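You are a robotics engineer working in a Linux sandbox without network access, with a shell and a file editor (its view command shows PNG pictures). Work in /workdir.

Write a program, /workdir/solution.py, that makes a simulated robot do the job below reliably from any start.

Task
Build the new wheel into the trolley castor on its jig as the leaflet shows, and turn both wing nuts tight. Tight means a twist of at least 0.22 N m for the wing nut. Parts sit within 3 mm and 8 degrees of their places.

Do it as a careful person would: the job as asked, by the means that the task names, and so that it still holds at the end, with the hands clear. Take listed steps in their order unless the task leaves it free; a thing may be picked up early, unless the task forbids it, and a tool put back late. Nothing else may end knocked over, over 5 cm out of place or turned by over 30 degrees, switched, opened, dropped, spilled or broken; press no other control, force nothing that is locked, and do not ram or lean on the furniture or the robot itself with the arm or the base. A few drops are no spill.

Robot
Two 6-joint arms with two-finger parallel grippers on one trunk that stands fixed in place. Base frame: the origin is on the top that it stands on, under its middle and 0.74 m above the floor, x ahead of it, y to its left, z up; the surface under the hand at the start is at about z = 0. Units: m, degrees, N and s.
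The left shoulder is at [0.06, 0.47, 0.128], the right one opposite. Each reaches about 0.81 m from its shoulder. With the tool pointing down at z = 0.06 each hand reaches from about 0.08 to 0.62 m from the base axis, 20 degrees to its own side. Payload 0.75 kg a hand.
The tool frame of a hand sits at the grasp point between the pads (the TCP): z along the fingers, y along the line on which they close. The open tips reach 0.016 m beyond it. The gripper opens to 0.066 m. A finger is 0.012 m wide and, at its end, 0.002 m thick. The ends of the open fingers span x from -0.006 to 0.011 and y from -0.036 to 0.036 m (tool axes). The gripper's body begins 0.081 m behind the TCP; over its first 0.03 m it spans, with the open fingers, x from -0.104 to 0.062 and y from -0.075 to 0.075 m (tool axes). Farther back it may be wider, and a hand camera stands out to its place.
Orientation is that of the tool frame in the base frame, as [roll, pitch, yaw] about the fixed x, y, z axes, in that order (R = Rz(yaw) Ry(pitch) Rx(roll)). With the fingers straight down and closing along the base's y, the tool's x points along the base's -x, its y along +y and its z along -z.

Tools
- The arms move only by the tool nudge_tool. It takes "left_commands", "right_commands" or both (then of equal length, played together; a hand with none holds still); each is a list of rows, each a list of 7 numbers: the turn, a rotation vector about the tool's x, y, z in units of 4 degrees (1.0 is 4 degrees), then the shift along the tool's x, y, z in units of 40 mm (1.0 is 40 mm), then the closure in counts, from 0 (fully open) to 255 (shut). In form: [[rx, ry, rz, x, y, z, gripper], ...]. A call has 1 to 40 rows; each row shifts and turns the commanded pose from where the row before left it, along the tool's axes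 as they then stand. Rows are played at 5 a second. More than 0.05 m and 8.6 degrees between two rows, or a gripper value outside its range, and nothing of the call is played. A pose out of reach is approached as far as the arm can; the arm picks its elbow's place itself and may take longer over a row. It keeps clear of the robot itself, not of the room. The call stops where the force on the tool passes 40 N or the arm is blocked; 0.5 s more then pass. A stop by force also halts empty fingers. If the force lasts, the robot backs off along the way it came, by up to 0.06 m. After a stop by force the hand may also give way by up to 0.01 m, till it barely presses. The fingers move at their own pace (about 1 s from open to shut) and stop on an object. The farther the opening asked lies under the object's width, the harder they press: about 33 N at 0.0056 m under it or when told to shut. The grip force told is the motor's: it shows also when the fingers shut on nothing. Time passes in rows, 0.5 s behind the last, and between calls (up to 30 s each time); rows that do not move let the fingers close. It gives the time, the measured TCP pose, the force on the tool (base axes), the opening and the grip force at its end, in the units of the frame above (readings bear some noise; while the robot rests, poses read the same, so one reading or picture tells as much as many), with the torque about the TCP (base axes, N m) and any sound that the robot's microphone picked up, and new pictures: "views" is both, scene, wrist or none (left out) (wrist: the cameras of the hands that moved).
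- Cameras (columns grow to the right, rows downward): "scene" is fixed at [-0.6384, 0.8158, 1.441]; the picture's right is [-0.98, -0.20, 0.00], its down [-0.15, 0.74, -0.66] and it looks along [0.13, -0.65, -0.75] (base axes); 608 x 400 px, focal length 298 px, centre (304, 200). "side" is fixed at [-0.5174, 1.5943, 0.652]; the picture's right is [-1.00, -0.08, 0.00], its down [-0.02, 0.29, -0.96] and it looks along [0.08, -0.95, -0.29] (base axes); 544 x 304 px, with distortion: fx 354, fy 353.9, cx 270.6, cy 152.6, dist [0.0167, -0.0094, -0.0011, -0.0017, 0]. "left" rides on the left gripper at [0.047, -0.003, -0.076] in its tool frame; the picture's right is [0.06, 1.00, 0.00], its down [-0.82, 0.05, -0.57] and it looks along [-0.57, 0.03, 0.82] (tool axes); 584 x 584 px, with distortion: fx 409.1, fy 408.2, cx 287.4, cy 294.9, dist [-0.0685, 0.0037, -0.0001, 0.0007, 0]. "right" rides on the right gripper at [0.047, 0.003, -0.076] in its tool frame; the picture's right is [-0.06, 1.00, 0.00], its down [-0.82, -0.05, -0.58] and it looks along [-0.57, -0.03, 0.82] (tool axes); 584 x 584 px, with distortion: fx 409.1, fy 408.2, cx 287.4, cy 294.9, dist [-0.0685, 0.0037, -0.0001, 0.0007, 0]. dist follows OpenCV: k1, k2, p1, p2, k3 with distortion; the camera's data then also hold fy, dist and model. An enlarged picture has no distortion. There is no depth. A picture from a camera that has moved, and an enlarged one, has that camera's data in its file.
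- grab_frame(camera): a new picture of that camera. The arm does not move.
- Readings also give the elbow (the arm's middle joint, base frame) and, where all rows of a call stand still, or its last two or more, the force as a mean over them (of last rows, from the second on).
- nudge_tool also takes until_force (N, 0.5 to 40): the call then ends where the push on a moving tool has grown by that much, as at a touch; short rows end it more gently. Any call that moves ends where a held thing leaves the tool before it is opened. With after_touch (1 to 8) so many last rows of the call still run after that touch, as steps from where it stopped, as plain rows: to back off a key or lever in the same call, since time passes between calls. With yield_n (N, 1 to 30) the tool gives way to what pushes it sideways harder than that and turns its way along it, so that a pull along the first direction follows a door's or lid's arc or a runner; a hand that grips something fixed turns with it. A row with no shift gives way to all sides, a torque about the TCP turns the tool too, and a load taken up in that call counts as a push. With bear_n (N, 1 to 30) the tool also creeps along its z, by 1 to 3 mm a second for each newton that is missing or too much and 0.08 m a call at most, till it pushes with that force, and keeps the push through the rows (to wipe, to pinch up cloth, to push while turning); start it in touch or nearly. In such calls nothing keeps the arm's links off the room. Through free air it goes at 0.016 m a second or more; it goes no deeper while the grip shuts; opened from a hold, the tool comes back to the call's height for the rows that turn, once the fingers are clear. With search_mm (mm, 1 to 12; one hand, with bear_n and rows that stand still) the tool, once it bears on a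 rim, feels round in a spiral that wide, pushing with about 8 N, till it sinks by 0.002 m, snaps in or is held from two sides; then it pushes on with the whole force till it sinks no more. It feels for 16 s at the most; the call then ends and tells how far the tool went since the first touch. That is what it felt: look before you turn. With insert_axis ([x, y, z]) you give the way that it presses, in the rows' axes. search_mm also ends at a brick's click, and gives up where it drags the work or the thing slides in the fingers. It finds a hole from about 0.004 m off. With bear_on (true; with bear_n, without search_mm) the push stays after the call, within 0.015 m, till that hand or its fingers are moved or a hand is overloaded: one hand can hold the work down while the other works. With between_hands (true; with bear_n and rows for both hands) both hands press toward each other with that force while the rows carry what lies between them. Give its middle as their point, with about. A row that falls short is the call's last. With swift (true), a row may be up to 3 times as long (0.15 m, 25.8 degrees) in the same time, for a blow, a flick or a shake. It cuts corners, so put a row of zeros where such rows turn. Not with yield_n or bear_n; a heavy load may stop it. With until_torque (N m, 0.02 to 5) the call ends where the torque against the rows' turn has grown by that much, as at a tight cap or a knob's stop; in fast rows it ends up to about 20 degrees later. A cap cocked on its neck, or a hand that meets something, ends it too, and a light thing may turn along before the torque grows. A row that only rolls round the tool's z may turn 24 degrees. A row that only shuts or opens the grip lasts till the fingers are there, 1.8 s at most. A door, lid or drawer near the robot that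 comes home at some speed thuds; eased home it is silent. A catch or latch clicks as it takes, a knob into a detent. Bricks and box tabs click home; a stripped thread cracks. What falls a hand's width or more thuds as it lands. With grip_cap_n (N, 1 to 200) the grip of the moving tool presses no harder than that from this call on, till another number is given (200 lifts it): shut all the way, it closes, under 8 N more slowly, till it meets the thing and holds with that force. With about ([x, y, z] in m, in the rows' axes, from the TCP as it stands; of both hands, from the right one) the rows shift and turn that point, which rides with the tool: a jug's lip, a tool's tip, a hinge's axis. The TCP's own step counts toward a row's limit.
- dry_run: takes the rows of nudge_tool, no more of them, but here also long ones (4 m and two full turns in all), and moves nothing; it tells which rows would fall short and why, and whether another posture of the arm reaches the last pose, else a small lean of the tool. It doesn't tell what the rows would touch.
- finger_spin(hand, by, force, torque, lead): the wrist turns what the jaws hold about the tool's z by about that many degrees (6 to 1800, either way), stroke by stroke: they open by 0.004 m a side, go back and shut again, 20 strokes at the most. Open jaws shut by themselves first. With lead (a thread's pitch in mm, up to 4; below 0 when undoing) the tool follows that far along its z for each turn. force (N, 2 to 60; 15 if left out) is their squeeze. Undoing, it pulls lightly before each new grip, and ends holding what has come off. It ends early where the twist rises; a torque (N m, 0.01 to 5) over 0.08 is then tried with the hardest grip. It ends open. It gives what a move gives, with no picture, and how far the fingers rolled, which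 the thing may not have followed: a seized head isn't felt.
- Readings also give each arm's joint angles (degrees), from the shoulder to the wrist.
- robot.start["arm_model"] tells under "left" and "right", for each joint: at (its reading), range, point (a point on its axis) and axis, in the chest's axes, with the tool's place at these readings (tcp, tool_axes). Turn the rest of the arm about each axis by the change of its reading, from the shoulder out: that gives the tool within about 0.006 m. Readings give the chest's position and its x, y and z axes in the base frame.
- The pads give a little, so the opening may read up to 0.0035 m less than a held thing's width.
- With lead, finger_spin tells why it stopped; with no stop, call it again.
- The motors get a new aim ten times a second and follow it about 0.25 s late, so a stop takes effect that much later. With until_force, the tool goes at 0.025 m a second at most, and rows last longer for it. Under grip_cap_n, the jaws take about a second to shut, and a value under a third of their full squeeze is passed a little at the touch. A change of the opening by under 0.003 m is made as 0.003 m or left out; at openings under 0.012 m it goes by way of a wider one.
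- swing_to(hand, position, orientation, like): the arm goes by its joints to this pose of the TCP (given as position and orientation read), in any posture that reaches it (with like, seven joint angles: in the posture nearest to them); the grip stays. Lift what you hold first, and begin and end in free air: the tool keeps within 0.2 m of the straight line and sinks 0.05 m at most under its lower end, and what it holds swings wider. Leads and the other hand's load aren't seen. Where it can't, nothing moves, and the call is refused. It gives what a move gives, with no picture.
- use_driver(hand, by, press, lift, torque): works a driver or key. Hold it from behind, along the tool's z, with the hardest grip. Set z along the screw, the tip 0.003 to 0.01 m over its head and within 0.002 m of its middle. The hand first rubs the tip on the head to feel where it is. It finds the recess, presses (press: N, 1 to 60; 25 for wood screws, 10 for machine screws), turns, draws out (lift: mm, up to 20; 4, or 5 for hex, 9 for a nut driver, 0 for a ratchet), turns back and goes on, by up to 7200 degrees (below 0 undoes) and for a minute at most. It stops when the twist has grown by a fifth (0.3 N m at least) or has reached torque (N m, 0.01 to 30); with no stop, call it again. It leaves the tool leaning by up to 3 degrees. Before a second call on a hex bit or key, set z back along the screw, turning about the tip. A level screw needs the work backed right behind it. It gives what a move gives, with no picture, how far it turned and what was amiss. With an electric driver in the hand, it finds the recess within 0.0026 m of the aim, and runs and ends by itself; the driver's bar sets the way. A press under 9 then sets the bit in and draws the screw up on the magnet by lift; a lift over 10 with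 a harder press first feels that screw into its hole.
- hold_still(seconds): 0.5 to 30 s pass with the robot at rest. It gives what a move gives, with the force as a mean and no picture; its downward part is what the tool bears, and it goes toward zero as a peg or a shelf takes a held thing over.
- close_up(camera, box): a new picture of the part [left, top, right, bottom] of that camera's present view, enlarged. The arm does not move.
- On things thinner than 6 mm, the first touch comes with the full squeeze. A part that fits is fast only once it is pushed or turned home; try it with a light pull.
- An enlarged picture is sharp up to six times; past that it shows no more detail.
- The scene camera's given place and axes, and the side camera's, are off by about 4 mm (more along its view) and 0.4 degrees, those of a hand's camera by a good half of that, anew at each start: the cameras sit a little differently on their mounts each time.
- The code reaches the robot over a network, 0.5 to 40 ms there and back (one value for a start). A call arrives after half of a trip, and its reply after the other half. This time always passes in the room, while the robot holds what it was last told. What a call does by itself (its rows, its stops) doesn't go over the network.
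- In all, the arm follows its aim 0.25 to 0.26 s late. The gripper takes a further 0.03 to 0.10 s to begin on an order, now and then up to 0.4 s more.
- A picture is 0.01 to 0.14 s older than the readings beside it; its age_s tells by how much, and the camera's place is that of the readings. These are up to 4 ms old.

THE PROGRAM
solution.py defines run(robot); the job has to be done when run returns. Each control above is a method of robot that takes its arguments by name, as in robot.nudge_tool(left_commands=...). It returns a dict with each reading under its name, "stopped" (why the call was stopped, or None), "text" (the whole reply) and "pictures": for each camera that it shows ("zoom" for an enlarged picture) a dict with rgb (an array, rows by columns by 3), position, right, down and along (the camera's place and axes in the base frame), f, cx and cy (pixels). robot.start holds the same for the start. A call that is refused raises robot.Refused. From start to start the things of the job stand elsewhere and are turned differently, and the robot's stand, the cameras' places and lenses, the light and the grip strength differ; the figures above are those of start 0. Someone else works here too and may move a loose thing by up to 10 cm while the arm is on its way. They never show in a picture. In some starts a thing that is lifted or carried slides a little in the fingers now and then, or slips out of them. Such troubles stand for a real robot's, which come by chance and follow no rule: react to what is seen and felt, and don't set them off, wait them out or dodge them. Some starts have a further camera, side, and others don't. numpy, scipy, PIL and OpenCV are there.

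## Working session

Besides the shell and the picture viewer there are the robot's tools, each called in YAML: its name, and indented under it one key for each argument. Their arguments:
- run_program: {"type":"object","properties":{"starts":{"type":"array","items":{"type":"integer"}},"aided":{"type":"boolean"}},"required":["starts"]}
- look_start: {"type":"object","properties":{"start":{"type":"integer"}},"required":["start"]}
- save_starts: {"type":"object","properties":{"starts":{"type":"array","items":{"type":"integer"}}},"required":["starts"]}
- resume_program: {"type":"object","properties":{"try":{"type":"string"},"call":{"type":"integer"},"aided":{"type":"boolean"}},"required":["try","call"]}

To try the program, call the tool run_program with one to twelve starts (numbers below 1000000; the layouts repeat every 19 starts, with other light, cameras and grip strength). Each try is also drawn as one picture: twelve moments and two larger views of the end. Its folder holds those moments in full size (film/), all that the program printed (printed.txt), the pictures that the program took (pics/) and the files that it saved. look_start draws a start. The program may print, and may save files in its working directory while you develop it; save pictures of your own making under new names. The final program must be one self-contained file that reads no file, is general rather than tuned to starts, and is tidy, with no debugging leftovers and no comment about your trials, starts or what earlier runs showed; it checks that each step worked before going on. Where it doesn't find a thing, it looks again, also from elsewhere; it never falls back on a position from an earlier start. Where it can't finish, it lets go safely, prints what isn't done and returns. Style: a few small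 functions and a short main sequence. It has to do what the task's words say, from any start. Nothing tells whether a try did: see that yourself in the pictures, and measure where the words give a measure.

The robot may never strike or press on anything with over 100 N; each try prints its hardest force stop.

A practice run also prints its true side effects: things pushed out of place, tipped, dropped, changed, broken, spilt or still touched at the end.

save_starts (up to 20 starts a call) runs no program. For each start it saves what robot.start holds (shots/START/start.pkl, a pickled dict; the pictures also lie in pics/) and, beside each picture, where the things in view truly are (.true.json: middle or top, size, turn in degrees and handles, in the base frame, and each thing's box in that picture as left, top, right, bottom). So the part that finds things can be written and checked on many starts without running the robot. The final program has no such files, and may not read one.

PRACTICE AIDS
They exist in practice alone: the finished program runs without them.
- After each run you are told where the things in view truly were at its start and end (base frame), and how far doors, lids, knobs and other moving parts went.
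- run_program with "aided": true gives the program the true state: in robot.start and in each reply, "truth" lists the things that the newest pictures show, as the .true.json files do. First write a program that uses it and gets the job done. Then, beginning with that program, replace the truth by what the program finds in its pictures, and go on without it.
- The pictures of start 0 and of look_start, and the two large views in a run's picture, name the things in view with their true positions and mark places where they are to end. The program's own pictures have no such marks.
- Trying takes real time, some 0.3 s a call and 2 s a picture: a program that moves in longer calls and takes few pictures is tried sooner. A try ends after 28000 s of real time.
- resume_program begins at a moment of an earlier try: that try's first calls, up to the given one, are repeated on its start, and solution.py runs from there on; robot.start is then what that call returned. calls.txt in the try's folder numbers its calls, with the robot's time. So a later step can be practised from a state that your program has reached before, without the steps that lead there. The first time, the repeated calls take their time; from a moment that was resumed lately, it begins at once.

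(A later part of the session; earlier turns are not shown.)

View /workdir/pics/a.png

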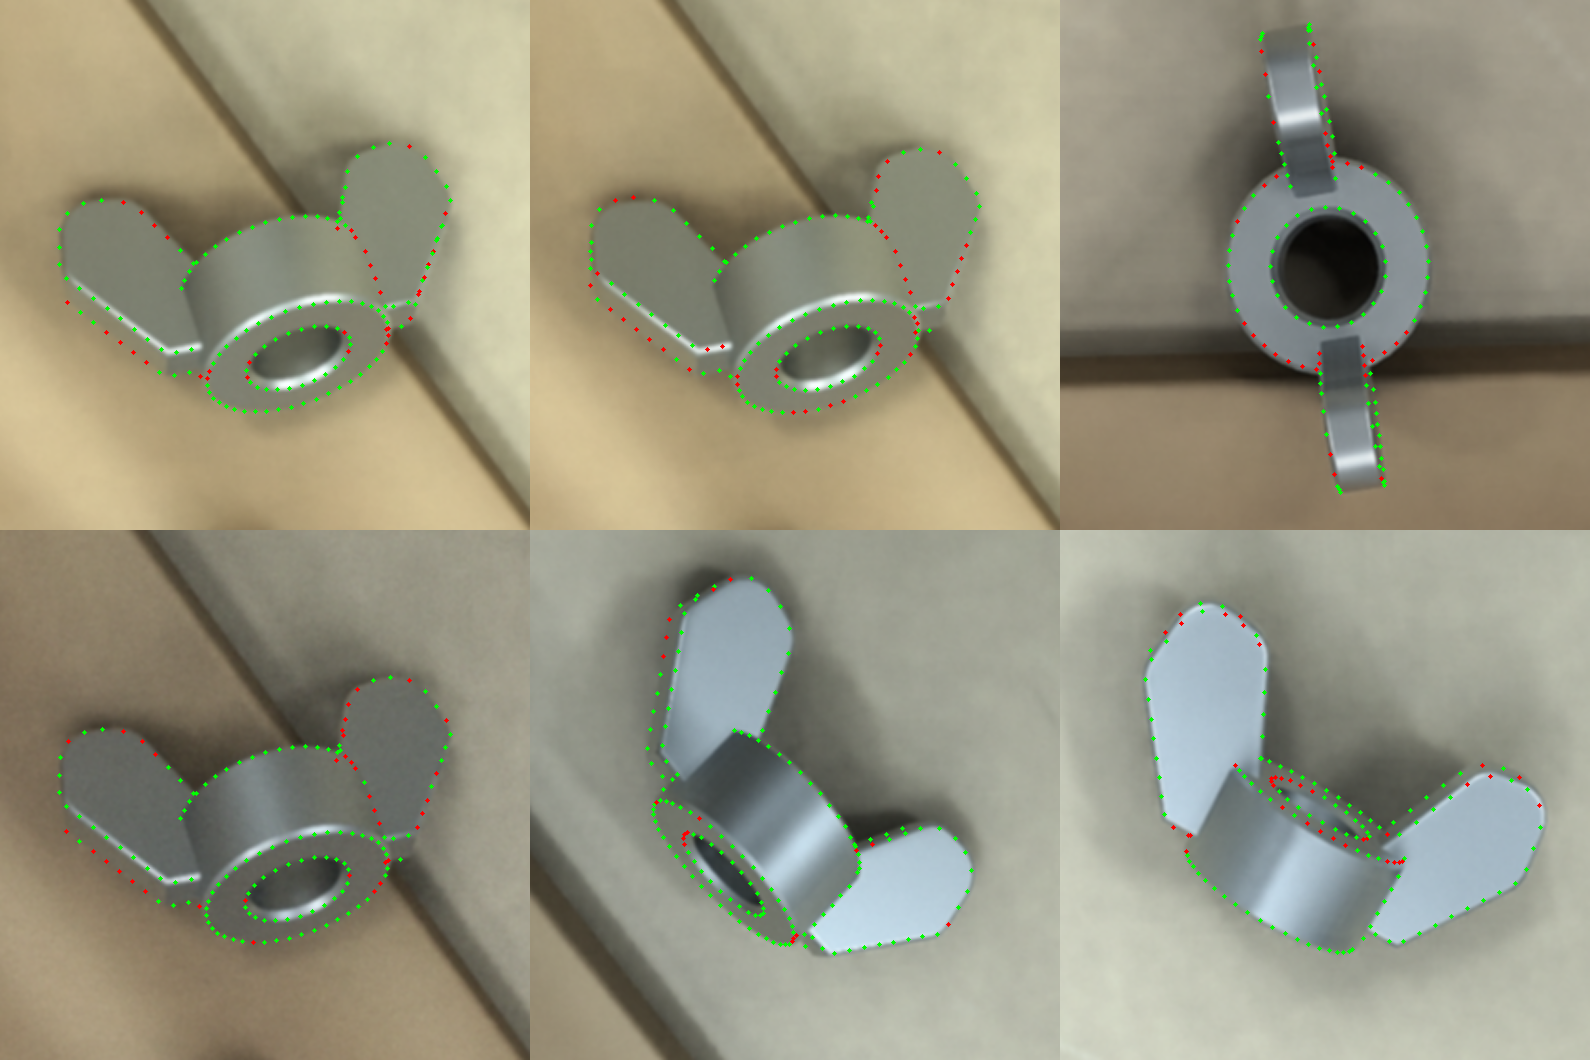

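```bash
cd /workdir && ls && wc -l src/*.py && cat src/10_base.py src/20_view.py src/30_jig.py src/35_parts.py
```

```text
__pycache__
dev
exp
pics
runs
shots
solution.py
src
start0
   96 src/10_base.py
  206 src/20_view.py
   47 src/30_jig.py
  177 src/35_parts.py
  255 src/40_arm.py
  150 src/50_calib.py
  152 src/60_find.py
  156 src/70_handle.py
  111 src/72_fit.py
   76 src/75_nut.py
   92 src/80_steps.py
   14 src/90_main.py
 1532 total
from itertools import chain

import cv2
import numpy as np
from scipy.optimize import least_squares
from scipy.spatial.transform import Rotation

MM = 0.001
X, Y, UP = np.eye(3)
DOWN = np.diag([-1.0, 1.0, -1.0])


# ---------------------------------------------------------------- geometry

def turn(vector):
    """Rotation matrix of a rotation vector."""
    return cv2.Rodrigues(np.asarray(vector, float))[0]


def turn_of(matrix):
    """Rotation vector of a rotation matrix."""
    return Rotation.from_matrix(matrix).as_rotvec()


def about(axis, degrees):
    return turn(np.radians(degrees) * axis)


def unit(v):
    return v / np.maximum(np.linalg.norm(v, axis=-1, keepdims=True), 1e-12)


def norm(v):
    return float(np.linalg.norm(v))


def heading(v):
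    return float(np.degrees(np.arctan2(v[1], v[0])))


def wrap(degrees, period=360.0):
    return (degrees + period / 2) % period - period / 2


def align(a, b):
    """The least rotation that takes direction a to direction b."""
    axis = np.cross(a, b)
    return turn(unit(axis) * np.arctan2(norm(axis), a @ b))


class Pose:
    """A rigid transform; called with points, it carries them along."""

    def __init__(self, R=np.eye(3), t=(0, 0, 0)):
        self.R, self.t = np.array(R, float), np.array(t, float)

    def __call__(self, points):
        return np.asarray(points) @ self.R.T + self.t

    def __matmul__(self, other):
        return Pose(self.R @ other.R, self(other.t))

    def inverse(self):
        return Pose(self.R.T, -self.t @ self.R)

    def moved(self, shift):
        return Pose(self.R, self.t + shift)

    def nudged(self, step):
        return Pose(turn(step[3:]) @ self.R, self.t + step[:3])

    def step_to(self, other):
        return np.r_[other.t - self.t, turn_of(other.R @ self.R.T)]

    @property
    def axis(self):
        return self.R[:, 2]

    @property
    def yaw(self):
        return heading(self.R[:, 0])

    @property
    def tilt(self):
        return float(np.degrees(np.arccos(np.clip(self.R[2, 2], -1, 1))))


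def flat_pose(position, yaw=0.0):
    return Pose(about(UP, yaw), position)


def squared_up(matrix):
    u, _, v = np.linalg.svd(np.array(matrix, float))
    return u @ v


# ---------------------------------------------------------------- pictures

# Two convex bodies that cover a finger and its carriage (mm, tool axes, y from the pad outward).
FINGER_BODIES = (
    [(9.5, 0, 15.7), (-0.9, 0, 15.7), (9.5, 2, 15.7), (-25, 6, -50), (22, 30, -50), (22, 1, -50)],
    [(32, 2, -50), (32, 50, -50), (20, 2, -62), (20, 50, -62), (0, 3, -50)])


class View:
    """A picture, freed of distortion, and the pose of its camera.

    `warmth` and `green` tell how much a pixel's colour differs from `neutral`, that of the table.
    """

    def __init__(self, picture, camera, neutral=(0.0, 0.0)):
        rgb = picture["rgb"]
        self.camera = camera
        self.focal = np.array([picture["f"], picture.get("fy", picture["f"])])
        self.centre = np.array([picture["cx"], picture["cy"]], float)
        if "dist" in picture:
            K = np.array([[self.focal[0], 0, self.centre[0]], [0, self.focal[1], self.centre[1]], [0, 0, 1]])
            rgb = cv2.undistort(rgb, K, np.array(picture["dist"], float))
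        self.rgb = cv2.GaussianBlur(rgb.astype(np.float32), (0, 0), 0.8)
        self.tone = np.sqrt(self.rgb / max(np.percentile(self.rgb, 80), 40) + 0.03)
        red, green, blue = np.log(self.rgb + 6).transpose(2, 0, 1)
        self.warmth, self.green = red - blue - float(neutral[0]), green - (red + blue) / 2 - float(neutral[1])
        self.free = np.zeros(rgb.shape[:2], np.uint8)
        self.free[3:-3, 3:-3] = 1

    def pixels(self, points):
        local = (np.asarray(points) - self.camera.t) @ self.camera.R
        return local[..., :2] / np.maximum(local[..., 2:], 0.005) * self.focal + self.centre

    def rays(self, pixels):
        flat = (np.asarray(pixels, float) - self.centre) / self.focal
        return np.concatenate([flat, np.ones(flat.shape[:-1] + (1,))], -1) @ self.camera.R.T

    def on_plane(self, pixels, z):
        rays = self.rays(pixels)
        return self.camera.t + rays * (z - self.camera.t[2]) / np.minimum(rays[..., 2:], -1e-3)

    def scale(self, point):
        """Pixels per metre at a point."""
        return self.focal[0] / max((point - self.camera.t) @ self.camera.axis, 0.02)

    def hide(self, points, margin=1.0 * MM):
        """Leave out what the convex body round these points covers."""
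        hull = cv2.convexHull(np.clip(self.pixels(points), -2e4, 2e4).round().astype(np.int32))
        cv2.fillConvexPoly(self.free, hull, 0)
        cv2.polylines(self.free, [hull], True, 0, int(2 * margin * self.scale(points[0])) + 2)

    def hide_fingers(self, tool, opening):
        for side in (-1, 1):
            for body in FINGER_BODIES:
                self.hide(tool((np.array(body) * MM + [0, opening / 2, 0]) * [1, side, 1]))

    def sample(self, image, pixels):
        pixels = np.asarray(pixels, np.float32)
        return cv2.remap(image, pixels[..., 0], pixels[..., 1], cv2.INTER_LINEAR)

    def shows(self, points):
        return self.sample(self.free, self.pixels(points).reshape(-1, 1, 2))[:, 0] > 0


def plan_grid(centre, half, step):
    """Points of a level square round a centre: rows go along x, columns along y."""
    ticks = np.arange(-round(half / step), round(half / step) + 1) * step
    return np.stack(np.meshgrid(ticks, ticks, [0.0], indexing="ij"), -1)[:, :, 0] + centre


# ---------------------------------------------------------------- outlines and their fit
# An outline is a function of the eye's place in a thing's own frame. It returns the edges seen
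# from there as rows of point and tangent, in mm.

def line(a, b, count=None):
    a, b = np.array(a, float), np.array(b, float)
    count = count or max(3, round(norm(b - a) / 3))
    points = a + (b - a) * (np.arange(count)[:, None] + 0.5) / count
    return np.hstack([points, np.tile(unit(b - a), (count, 1))])


def circle(radius, z, x=0.0, count=None, facing=None, span=360.0):
    """A level circle, or that arc of it which faces a direction."""
    count = count or int(np.clip(radius * 5, 24, 72) * span / 360) + 1
    angles = np.radians((np.arange(count) + 0.5) / count * span - span / 2 + (0 if facing is None else heading(facing)))
    c, s, zero = np.cos(angles), np.sin(angles), np.zeros(count)
    return np.stack([x + radius * c, radius * s, z + zero, -s, c, zero], 1)


def flanks(radius, low, high, eye, x=0.0, count=6):
    """The two lines along which an upright cylinder's wall turns out of sight."""
    to_eye = eye[:2] - [x, 0]
    spread = np.degrees(np.arccos(min(radius / norm(to_eye), 0.9)))
    feet = [radius * about(UP, heading(to_eye) + side * spread)[:, 0] + [x, 0, 0] for side in (-1, 1)]
    return np.vstack([line(foot + low * UP, foot + high * UP, count) for foot in feet])


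def slab(corners, low, high, eye):
    """The level part of the silhouette of an upright prism; its corners go anticlockwise."""
    edges = []
    for a, b in zip(corners, np.roll(corners, -1, 0)):
        faces_eye = (b[1] - a[1]) * (eye[0] - a[0]) - (b[0] - a[0]) * (eye[1] - a[1]) > 0
        z = low if faces_eye else high
        edges.append(line([*a, z], [*b, z])[1:-1])
    return np.vstack(edges)


def rectangle(x0, x1, half_width):
    return np.array([(x0, -half_width), (x1, -half_width), (x1, half_width), (x0, half_width)], float)


def edge_offsets(view, pixels, normals, reach, image=None):
    """Along each normal: where the best edge lies, and how strong it is.

    With an image of one channel, only edges count at which that channel falls along the normal.
    """
    steps = np.arange(-np.ceil(reach) - 2, np.ceil(reach) + 2.1, 0.5)
    scan = pixels[:, None] + steps[:, None] * normals[:, None]
    across = normals[:, None, ::-1] * [1.2, -1.2]
    profile = sum(view.sample(view.tone if image is None else image, scan + k * across) for k in (-1, 0, 1)) / 3
    slope = profile[:, :-4] - profile[:, 4:]
    if image is None:
        slope = np.linalg.norm(slope, axis=2)
    before, middle, after = slope[:, :-2], slope[:, 1:-1], slope[:, 2:]
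    steps = steps[3:-3]
    peaks = (middle >= before) & (middle > after) & (view.sample(view.free, scan[:, 3:-3]) > 0)
    merit = np.where(peaks, np.sqrt(np.maximum(middle, 0)) * (1 - 0.6 * (steps / (reach + 1)) ** 2), 0)
    best = np.arange(len(pixels)), merit.argmax(1)
    bend = np.minimum(before[best] - 2 * middle[best] + after[best], -1e-6)
    return steps[best[1]] + 0.25 * (before[best] - after[best]) / bend, middle[best] * (merit[best] > 0)


def match_edges(view, outline, pose, reach, image=None):
    """The outline's points in sight, their normals in the picture, and the edges found there."""
    edges = outline(pose.inverse()(view.camera.t) / MM) * MM
    edges = edges[view.shows(pose(edges[:, :3]))]
    if len(edges) == 0:
        return np.zeros((0, 3)), np.zeros((0, 2)), np.zeros((0, 2)), np.zeros(0), np.zeros(0)
    pixels = view.pixels(pose(edges[:, :3]))
    normals = unit(view.pixels(pose(edges[:, :3] + 0.1 * edges[:, 3:])) - pixels)[:, ::-1] * [-1, 1]
    offsets, strength = edge_offsets(view, pixels, normals, reach, image)
    return edges[:, :3], normals, pixels + offsets[:, None] * normals, offsets, strength


def fit(views, outline, pose, reaches, doubt, images=None):
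    """Move a pose till its outline lies on the edges that the views show.

    reaches: how far to look for edges in each round (mm). doubt: how far off the given pose may
    be, as three shifts (mm) and three turns (degrees). The result also carries `support`, the
    share of the outline in sight that lies on an edge, and `seen`, the number of such points.
    """
    first, prior = pose, np.diag(1 / (np.array(doubt) * ([MM] * 3 + [np.pi / 180] * 3)) ** 2)
    for reach in reaches:
        spans = [max(reach * MM * view.scale(pose.t), 1.5) for view in views]
        matches = [match_edges(view, outline, pose, span, images and images[i])
                   for i, (view, span) in enumerate(zip(views, spans))]
        for _ in range(4):
            hessian, gradient = prior.copy(), prior @ pose.step_to(first)
            for view, span, (points, normals, found, _, strength) in zip(views, spans, matches):
                placed = pose(points)
                miss = ((found - view.pixels(placed)) * normals).sum(1)
                by_shift = np.stack([((view.pixels(placed + 1e-5 * axis) - view.pixels(placed)) * normals).sum(1)
                                     for axis in np.eye(3)], 1) / 1e-5
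                jacobian = np.hstack([by_shift, np.cross(placed - pose.t, by_shift)])
                width = max(span / 3, 0.5)
                weight = np.clip(strength / 0.06 - 0.3, 0, 1) / (1 + (miss / width) ** 2) / (2 * width) ** 2
                hessian += jacobian.T @ (weight[:, None] * jacobian)
                gradient += jacobian.T @ (weight * miss)
            pose = pose.nudged(np.linalg.solve(hessian, gradient))
    hits = []
    for i, view in enumerate(views):
        near = max(0.2 * MM * view.scale(pose.t), 0.8)
        _, _, _, offsets, strength = match_edges(view, outline, pose, 2 * near, images and images[i])
        hits += list((np.abs(offsets) < near) & (strength > 0.03))
    pose.seen, pose.support = int(np.sum(hits)), float(np.sum(hits) / max(len(hits), 12))
    pose.information = hessian - prior
    return pose


def match(view, outline, poses, half, step):
    """Shift each pose level by up to `half` to where its outline fits best; the best `score` comes first."""
    centre = np.mean([pose.t for pose in poses], 0)
    stencils = []
    for pose in poses:
        edges = outline(pose.inverse()(view.camera.t) / MM) * MM
        points, ahead = (view.on_plane(view.pixels(pose(edges[:, :3] + k * edges[:, 3:])), centre[2]) for k in (0, 0.1))
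        stencils.append((np.round((points - centre)[:, :2] / step).astype(int), unit((ahead - points)[:, :2])))
    rim, size = max(np.abs(cells).max() for cells, _ in stencils), 2 * round(half / step) + 1
    pixels = view.pixels(plan_grid(centre, (size // 2 + rim) * step, step))
    spread = 0.5 * step * view.scale(centre)
    plan = view.sample(cv2.GaussianBlur(view.tone, (0, 0), spread) if spread > 0.8 else view.tone, pixels)
    gx, gy = (cv2.Sobel(plan, cv2.CV_32F, 1 - axis, axis) / 8 for axis in (1, 0))
    power = (gx * gx + gy * gy).sum(2) + 0.012 ** 2
    free = cv2.erode(view.sample(view.free, pixels), np.ones((3, 3)))
    across, slant = (gy * gy - gx * gx).sum(2) / power * free, (-2 * gx * gy).sum(2) / power * free
    found = []
    for pose, (cells, tangents) in zip(poses, stencils):
        score = np.zeros((size, size), np.float32)
        for (i, j), (c, s) in zip(cells + rim, tangents.tolist()):
            score += (c * c - s * s) * across[i:i + size, j:j + size] + 2 * c * s * slant[i:i + size, j:j + size]
        at = np.unravel_index(score.argmax(), score.shape)
        found.append(pose.moved(np.r_[np.array(at) - size // 2, 0] * step))
        found[-1].score = score[at] / len(cells)
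    return sorted(found, key=lambda pose: -pose.score)


# ---------------------------------------------------------------- the jig

AXLE, STUD, TIP = -60.0, 10.0, 82.0


def jig_base(eye):
    return slab(rectangle(-109.7, 109.7, 49.7), 0.3, 12.0, eye)


def jig_outline(eye):
    edges = [jig_base(eye), circle(3, TIP, AXLE), circle(3, TIP, STUD)]
    edges.append(line((-69, -17.8, 22.2 if eye[1] < -18 else 24), (-20, -17.8, 22.2 if eye[1] < -18 else 24)))
    edges.append(line((-69, 17.8, 22.2 if eye[1] > 18 else 24), (-20, 17.8, 22.2 if eye[1] > 18 else 24)))
    if np.hypot(eye[0] - AXLE, eye[1]) > 40:
        edges.append(flanks(3.87, 40, 64, eye, AXLE))
    return np.vstack(edges)


def blueness(view):
    return np.clip(-view.warmth, 0.15, 0.6) * 1.6


def jig_guess(view):
    """Where a blue slab of the jig's size lies best in the view."""
    step = 4 * MM
    grid = plan_grid(np.array([0.25, view.camera.t[1], 12 * MM]), 0.32, step)
    pixels = view.pixels(grid)
    blue = view.sample(view.free * ((view.warmth < -0.42) * 2 - 1).astype(np.float32), pixels)
    spots = plan_grid(np.zeros(3), 0.14, step) / MM
    best = (0, None)
    for yaw in range(0, 180, 4):
        x, y, _ = np.abs(spots @ about(UP, yaw)).transpose(2, 0, 1)
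        beyond = np.maximum(x - 110, y - 50)
        pattern = (beyond < -2) * ((y > 22) | (x > 85)) * 1.0 - 0.7 * (beyond > 4) * (beyond < 20)
        score = cv2.filter2D(blue, -1, pattern.astype(np.float32), borderType=cv2.BORDER_CONSTANT)
        at = np.unravel_index(score.argmax(), score.shape)
        if score[at] > best[0]:
            best = (score[at], flat_pose(grid[at] * [1, 1, 0], yaw))
    return best[1]


def fit_jig(views, pose, rough=True):
    if rough:
        pose = fit(views[:1], jig_base, pose, (14, 9, 5, 2.5), (20, 20, 10, 5, 5, 10), [blueness(views[0])])
    return fit(views, jig_outline, pose, (2.5, 1.5, 0.8, 0.5), (8, 8, 5, 3, 3, 3))


# ---------------------------------------------------------------- the parts
# Each part's own frame stands in the middle of its foot, with z up its bore.

WING = np.array([(8.8, 2.1), (11.7, 2.1), (18.8, 12.3), (17.4, 17.6), (15.6, 18.9), (12.3, 18.9), (10.3, 17.6), (6.5, 9.8)])
HOLES = 35.0        # from the side plate's lug to either hole; its x points to the stud's hole


def tube(eye, radius, height, rings):
    """A round body: the rings on the face that is seen, its wall's flanks, and its other end."""
    flip = eye[2] < height / 2
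    side, rise = norm(eye[:2]), (-eye[2] if flip else eye[2] - height)
    span = 2 * np.degrees(np.arccos(min(radius / side, 1)))
    wall = height * (side - radius) / norm(eye)
    edges = [circle(ring, height) for ring in rings] if rise > side / 8 else [circle(radius - 0.4, height, facing=eye, span=span)]
    if wall > 2.5:
        edges += [circle(radius - 0.3, 0.2, facing=eye, span=span), flanks(radius, 0.8, height - 0.8, eye, count=int(wall / 1.3))]
    edges = np.vstack(edges)
    if flip:
        edges[:, 2] = height - edges[:, 2]
    return edges


def guard_outline(eye):
    return np.vstack([circle(28.9, 4.8), circle(8.2, 6.0), circle(4.2, 5.7)])


def bearing_outline(eye):
    return tube(eye, 10.95, 7.0, (9.52, 6.22))


def spacer_outline(eye):
    return tube(eye, 6.95, 12.0, (6.41, 4.95))


def washer_outline(eye):
    return tube(eye, 11.0, 2.0, (10.6, 4.72))


def wheel_outline(eye):
    return np.vstack([circle(ring, 26.0) for ring in (38.83, 35.19, 15.65, 12.3)])


def plate_outline(eye):
    edges = [line((-44, y, 3), (44, y, 3)) for y in (-18.1, 18.1)] + [line((x, -10, 3), (x, 10, 3)) for x in (-53, 47.8)]
    edges += [circle(4.45, 3.0, x) for x in (-HOLES, HOLES)] + [slab(rectangle(-11.3, 11.3, 7.8), 11.6, 11.6, eye)]
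    return np.vstack(edges)


def inside_nut(points):
    x, y, z = np.moveaxis(points, -1, 0)
    inside = (np.abs(y) < 1.7) & (np.abs(x) > 6.5)
    for a, b in zip(WING[:-1], WING[1:]):
        inside &= (b[0] - a[0]) * (z - a[1]) - (b[1] - a[1]) * (np.abs(x) - a[0]) > 0.3 * norm(b - a)
    return inside | (np.hypot(x, y) < 8.3) & (np.hypot(x, y) > 5.2) & (np.abs(z - 4.5) < 4.1)


def nut_outline(eye):
    edges = [tube(eye, 8.9, 9.0, (8.57, 4.93))]
    for a, b in zip(WING[:-1], WING[1:]):
        for side in (-1, 1):
            wall_seen = (b[1] - a[1]) * (side * eye[0] - a[0]) - (b[0] - a[0]) * (eye[2] - a[1]) > 0
            for y in (-1.9, 1.9):
                if wall_seen or y * (eye[1] - y) > 0:
                    edges.append(line((side * a[0], y, a[1]), (side * b[0], y, b[1]), max(1, round(norm(b - a) / 1.6))))
    edges = np.vstack(edges)
    rays = edges[:, None, :3] + np.arange(1, 25, 1.2)[:, None] * unit(eye - edges[:, None, :3])
    return edges[~inside_nut(rays).any(1)]


def is_steel(view):
    return (view.warmth < -0.09) & (view.warmth > -0.42) | (view.rgb.min(2) > 235)


def is_red(view):
    return (view.warmth > 0.3) & (view.green < -0.15)


def is_brass(view):
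    return (view.warmth > 0.28) & (view.green > 0.1)


class Kind:
    """What is known of one kind of part (mm)."""

    def __init__(self, name, outline, colour, size, grip, face, level, turns=((0, 0),), yaws=range(0, 360, 15)):
        self.name, self.outline, self.colour = name, outline, colour
        self.radius, self.height = np.array(size) * MM
        self.middle = UP * self.height / 2
        self.grain = min(self.radius, 14 * MM + self.radius / 5) / 22     # the step of a search for it
        self.width, self.hold, self.rim = np.array(grip) * MM   # fingers: opening, ends over its foot, opening to press it
        self.yaws = yaws                # the ways in which the hand can stand to it
        self.face = face * MM           # points of its surface that show its colour
        self.level = level * MM         # about how high its foot lies in store
        self.turns = [about(UP, yaw) @ about(X, tilt) for yaw, tilt in turns]     # the ways in which it can lie

    def hull(self, pose):
        """Points round the whole of the part."""
        if self.outline is plate_outline:
            return pose(np.array([(x, y, z) for x in (-53, 48) for y in (-18, 18) for z in (0, 6)]) * MM)
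        return pose(np.vstack([circle(self.radius / MM, z, count=16)[:, :3] for z in (0, self.height / MM)]) * MM)


def all_round(tilt, period, step):
    return [(yaw, tilt) for yaw in range(0, period, step)]


GUARD = Kind("thread guard", guard_outline, is_red, (29, 6), (58, 0.5, 13), circle(20, 5)[:, :3], 10)
BEARING = Kind("bearing", bearing_outline, is_steel, (11, 7), (22, 2.0, 16), circle(8, 7)[:, :3], 10)
SPACER = Kind("brass spacer", spacer_outline, is_brass, (7, 12), (14, 4, 10.5), np.vstack([circle(6, z)[:, :3] for z in (2, 6, 10)]), 4,
              [(0, 0)] + all_round(90, 180, 12))
WHEEL = Kind("wheel", wheel_outline, is_steel, (48, 26), (31.4, 19, 26), circle(37, 25)[:, :3], 10)
PLATE = Kind("side plate", plate_outline, is_steel, (53, 12), (16, 5, 8), np.vstack([line((-45, y, 3), (45, y, 3))[:, :3] for y in (-13, 13)]), 14,
             all_round(0, 360, 5), (0, 180))
WASHER = Kind("washer", washer_outline, is_steel, (11, 2), (22, -1.5, 14), circle(8, 2)[:, :3], 12)
NUT = Kind("wing nut", nut_outline, is_steel, (19, 20), (37.6, 10.5, 0), np.vstack([circle(6.5, 6)[:, :3], line((10, 0, 8), (15, 0, 17), 8)[:, :3], line((-10, 0, 8), (-15, 0, 17), 8)[:, :3]]), 3,
           all_round(0, 180, 10) + all_round(90, 360, 12) + all_round(122, 360, 12) + all_round(150, 360, 12), (90, 270))


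def refine(view, kind, pose, start=1.0, doubt=(10, 10, 10, 6, 6, 10)):
    """Fit a part's pose closely."""
    pixel = 1 / (MM * view.scale(pose.t))
    size = start * kind.radius / MM / 12
    return fit([view], kind.outline, pose, [max(size * k, 2 * pixel, 0.25) for k in (1.5, 1, 0.6, 0.35, 0.2)], doubt)


def has_colour(view, kind, pose):
    face = pose(kind.face)
    face = face[view.shows(face)]
    return len(face) >= 5 and view.sample(kind.colour(view).astype(np.float32), view.pixels(face)[:, None]).mean() > 0.6


def home_in(view, kind, pose, half):
    """The best fit of a part that lies about as in a pose, but up to `half` aside and a little nearer or farther."""
    sight = pose(kind.middle) - view.camera.t
    poses = [pose.moved(share * sight) for share in np.linspace(-0.075, 0.075, 7)]
    step = max(kind.grain / 2, 0.8 / view.scale(pose.t))
    starts = match(view, kind.outline, poses, half, step)[:3]
    return max((refine(view, kind, start, 0.5) for start in starts), key=merit)


def merit(pose):
    return pose.support * min(pose.seen / 40, 1)


def recognise(view, kind, point, half, closely=False):
    """The best pose for a part whose middle is seen within `half` of a point, or None."""
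    poses = [Pose(R, point - R @ kind.middle) for R in kind.turns]
    ranked = match(view, kind.outline, poses, half, max(kind.grain, 0.8 / view.scale(point)))
    ranked = [pose for pose in ranked[:4] if pose.score > 0.75 * ranked[0].score]
    fits = [refine(view, kind, pose) for pose in ranked]
    if closely:
        fits += [home_in(view, kind, pose, 3 * MM) for pose in ranked] + [home_in(view, kind, poses[0], half)]
    return max((pose for pose in fits if has_colour(view, kind, pose)), key=merit, default=None)


def disc(radius):
    return cv2.getStructuringElement(cv2.MORPH_ELLIPSE, (2 * radius + 1,) * 2)


def blobs(view, kind, jig):
    """Places on the table with a patch of the part's colour and size that does not belong to something broader."""
    step = 2 * MM
    grid = plan_grid(np.r_[view.camera.t[:2], kind.level + kind.height / 2], 0.36, step)
    pixels = view.pixels(grid)
    free, colour, warmth = (view.sample(image.astype(np.float32), pixels) for image in (view.free, kind.colour(view), view.warmth))
    near = (view.camera.t[2] > np.linalg.norm((grid - view.camera.t)[..., :2], axis=2)) & (grid[..., 0] < 0.43)
    width = min(kind.radius, 0.008 + kind.radius / 2) / step
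    inner, outer = (cv2.GaussianBlur(colour * free, (0, 0), k * width) for k in (0.6, 1.6))
    score = inner - outer
    peaks = (score == cv2.dilate(score, disc(3))) & (score > 0.1) & near
    if kind.colour is is_steel and kind.radius < 0.02:
        blue = (warmth < -0.3) & np.any(np.abs(jig.inverse()(grid)) > [0.115, 0.055, 1], axis=2)
        cool, seen = (cv2.filter2D(image * free, -1, disc(8)) for image in (np.maximum(colour, blue), 1))
        peaks &= cv2.dilate(np.uint8(cool > np.maximum(0.85 * seen, 150)), disc(12)) == 0
    return [grid[tuple(at)] for at in sorted(np.argwhere(peaks), key=lambda at: -score[tuple(at)])[:14]]
```

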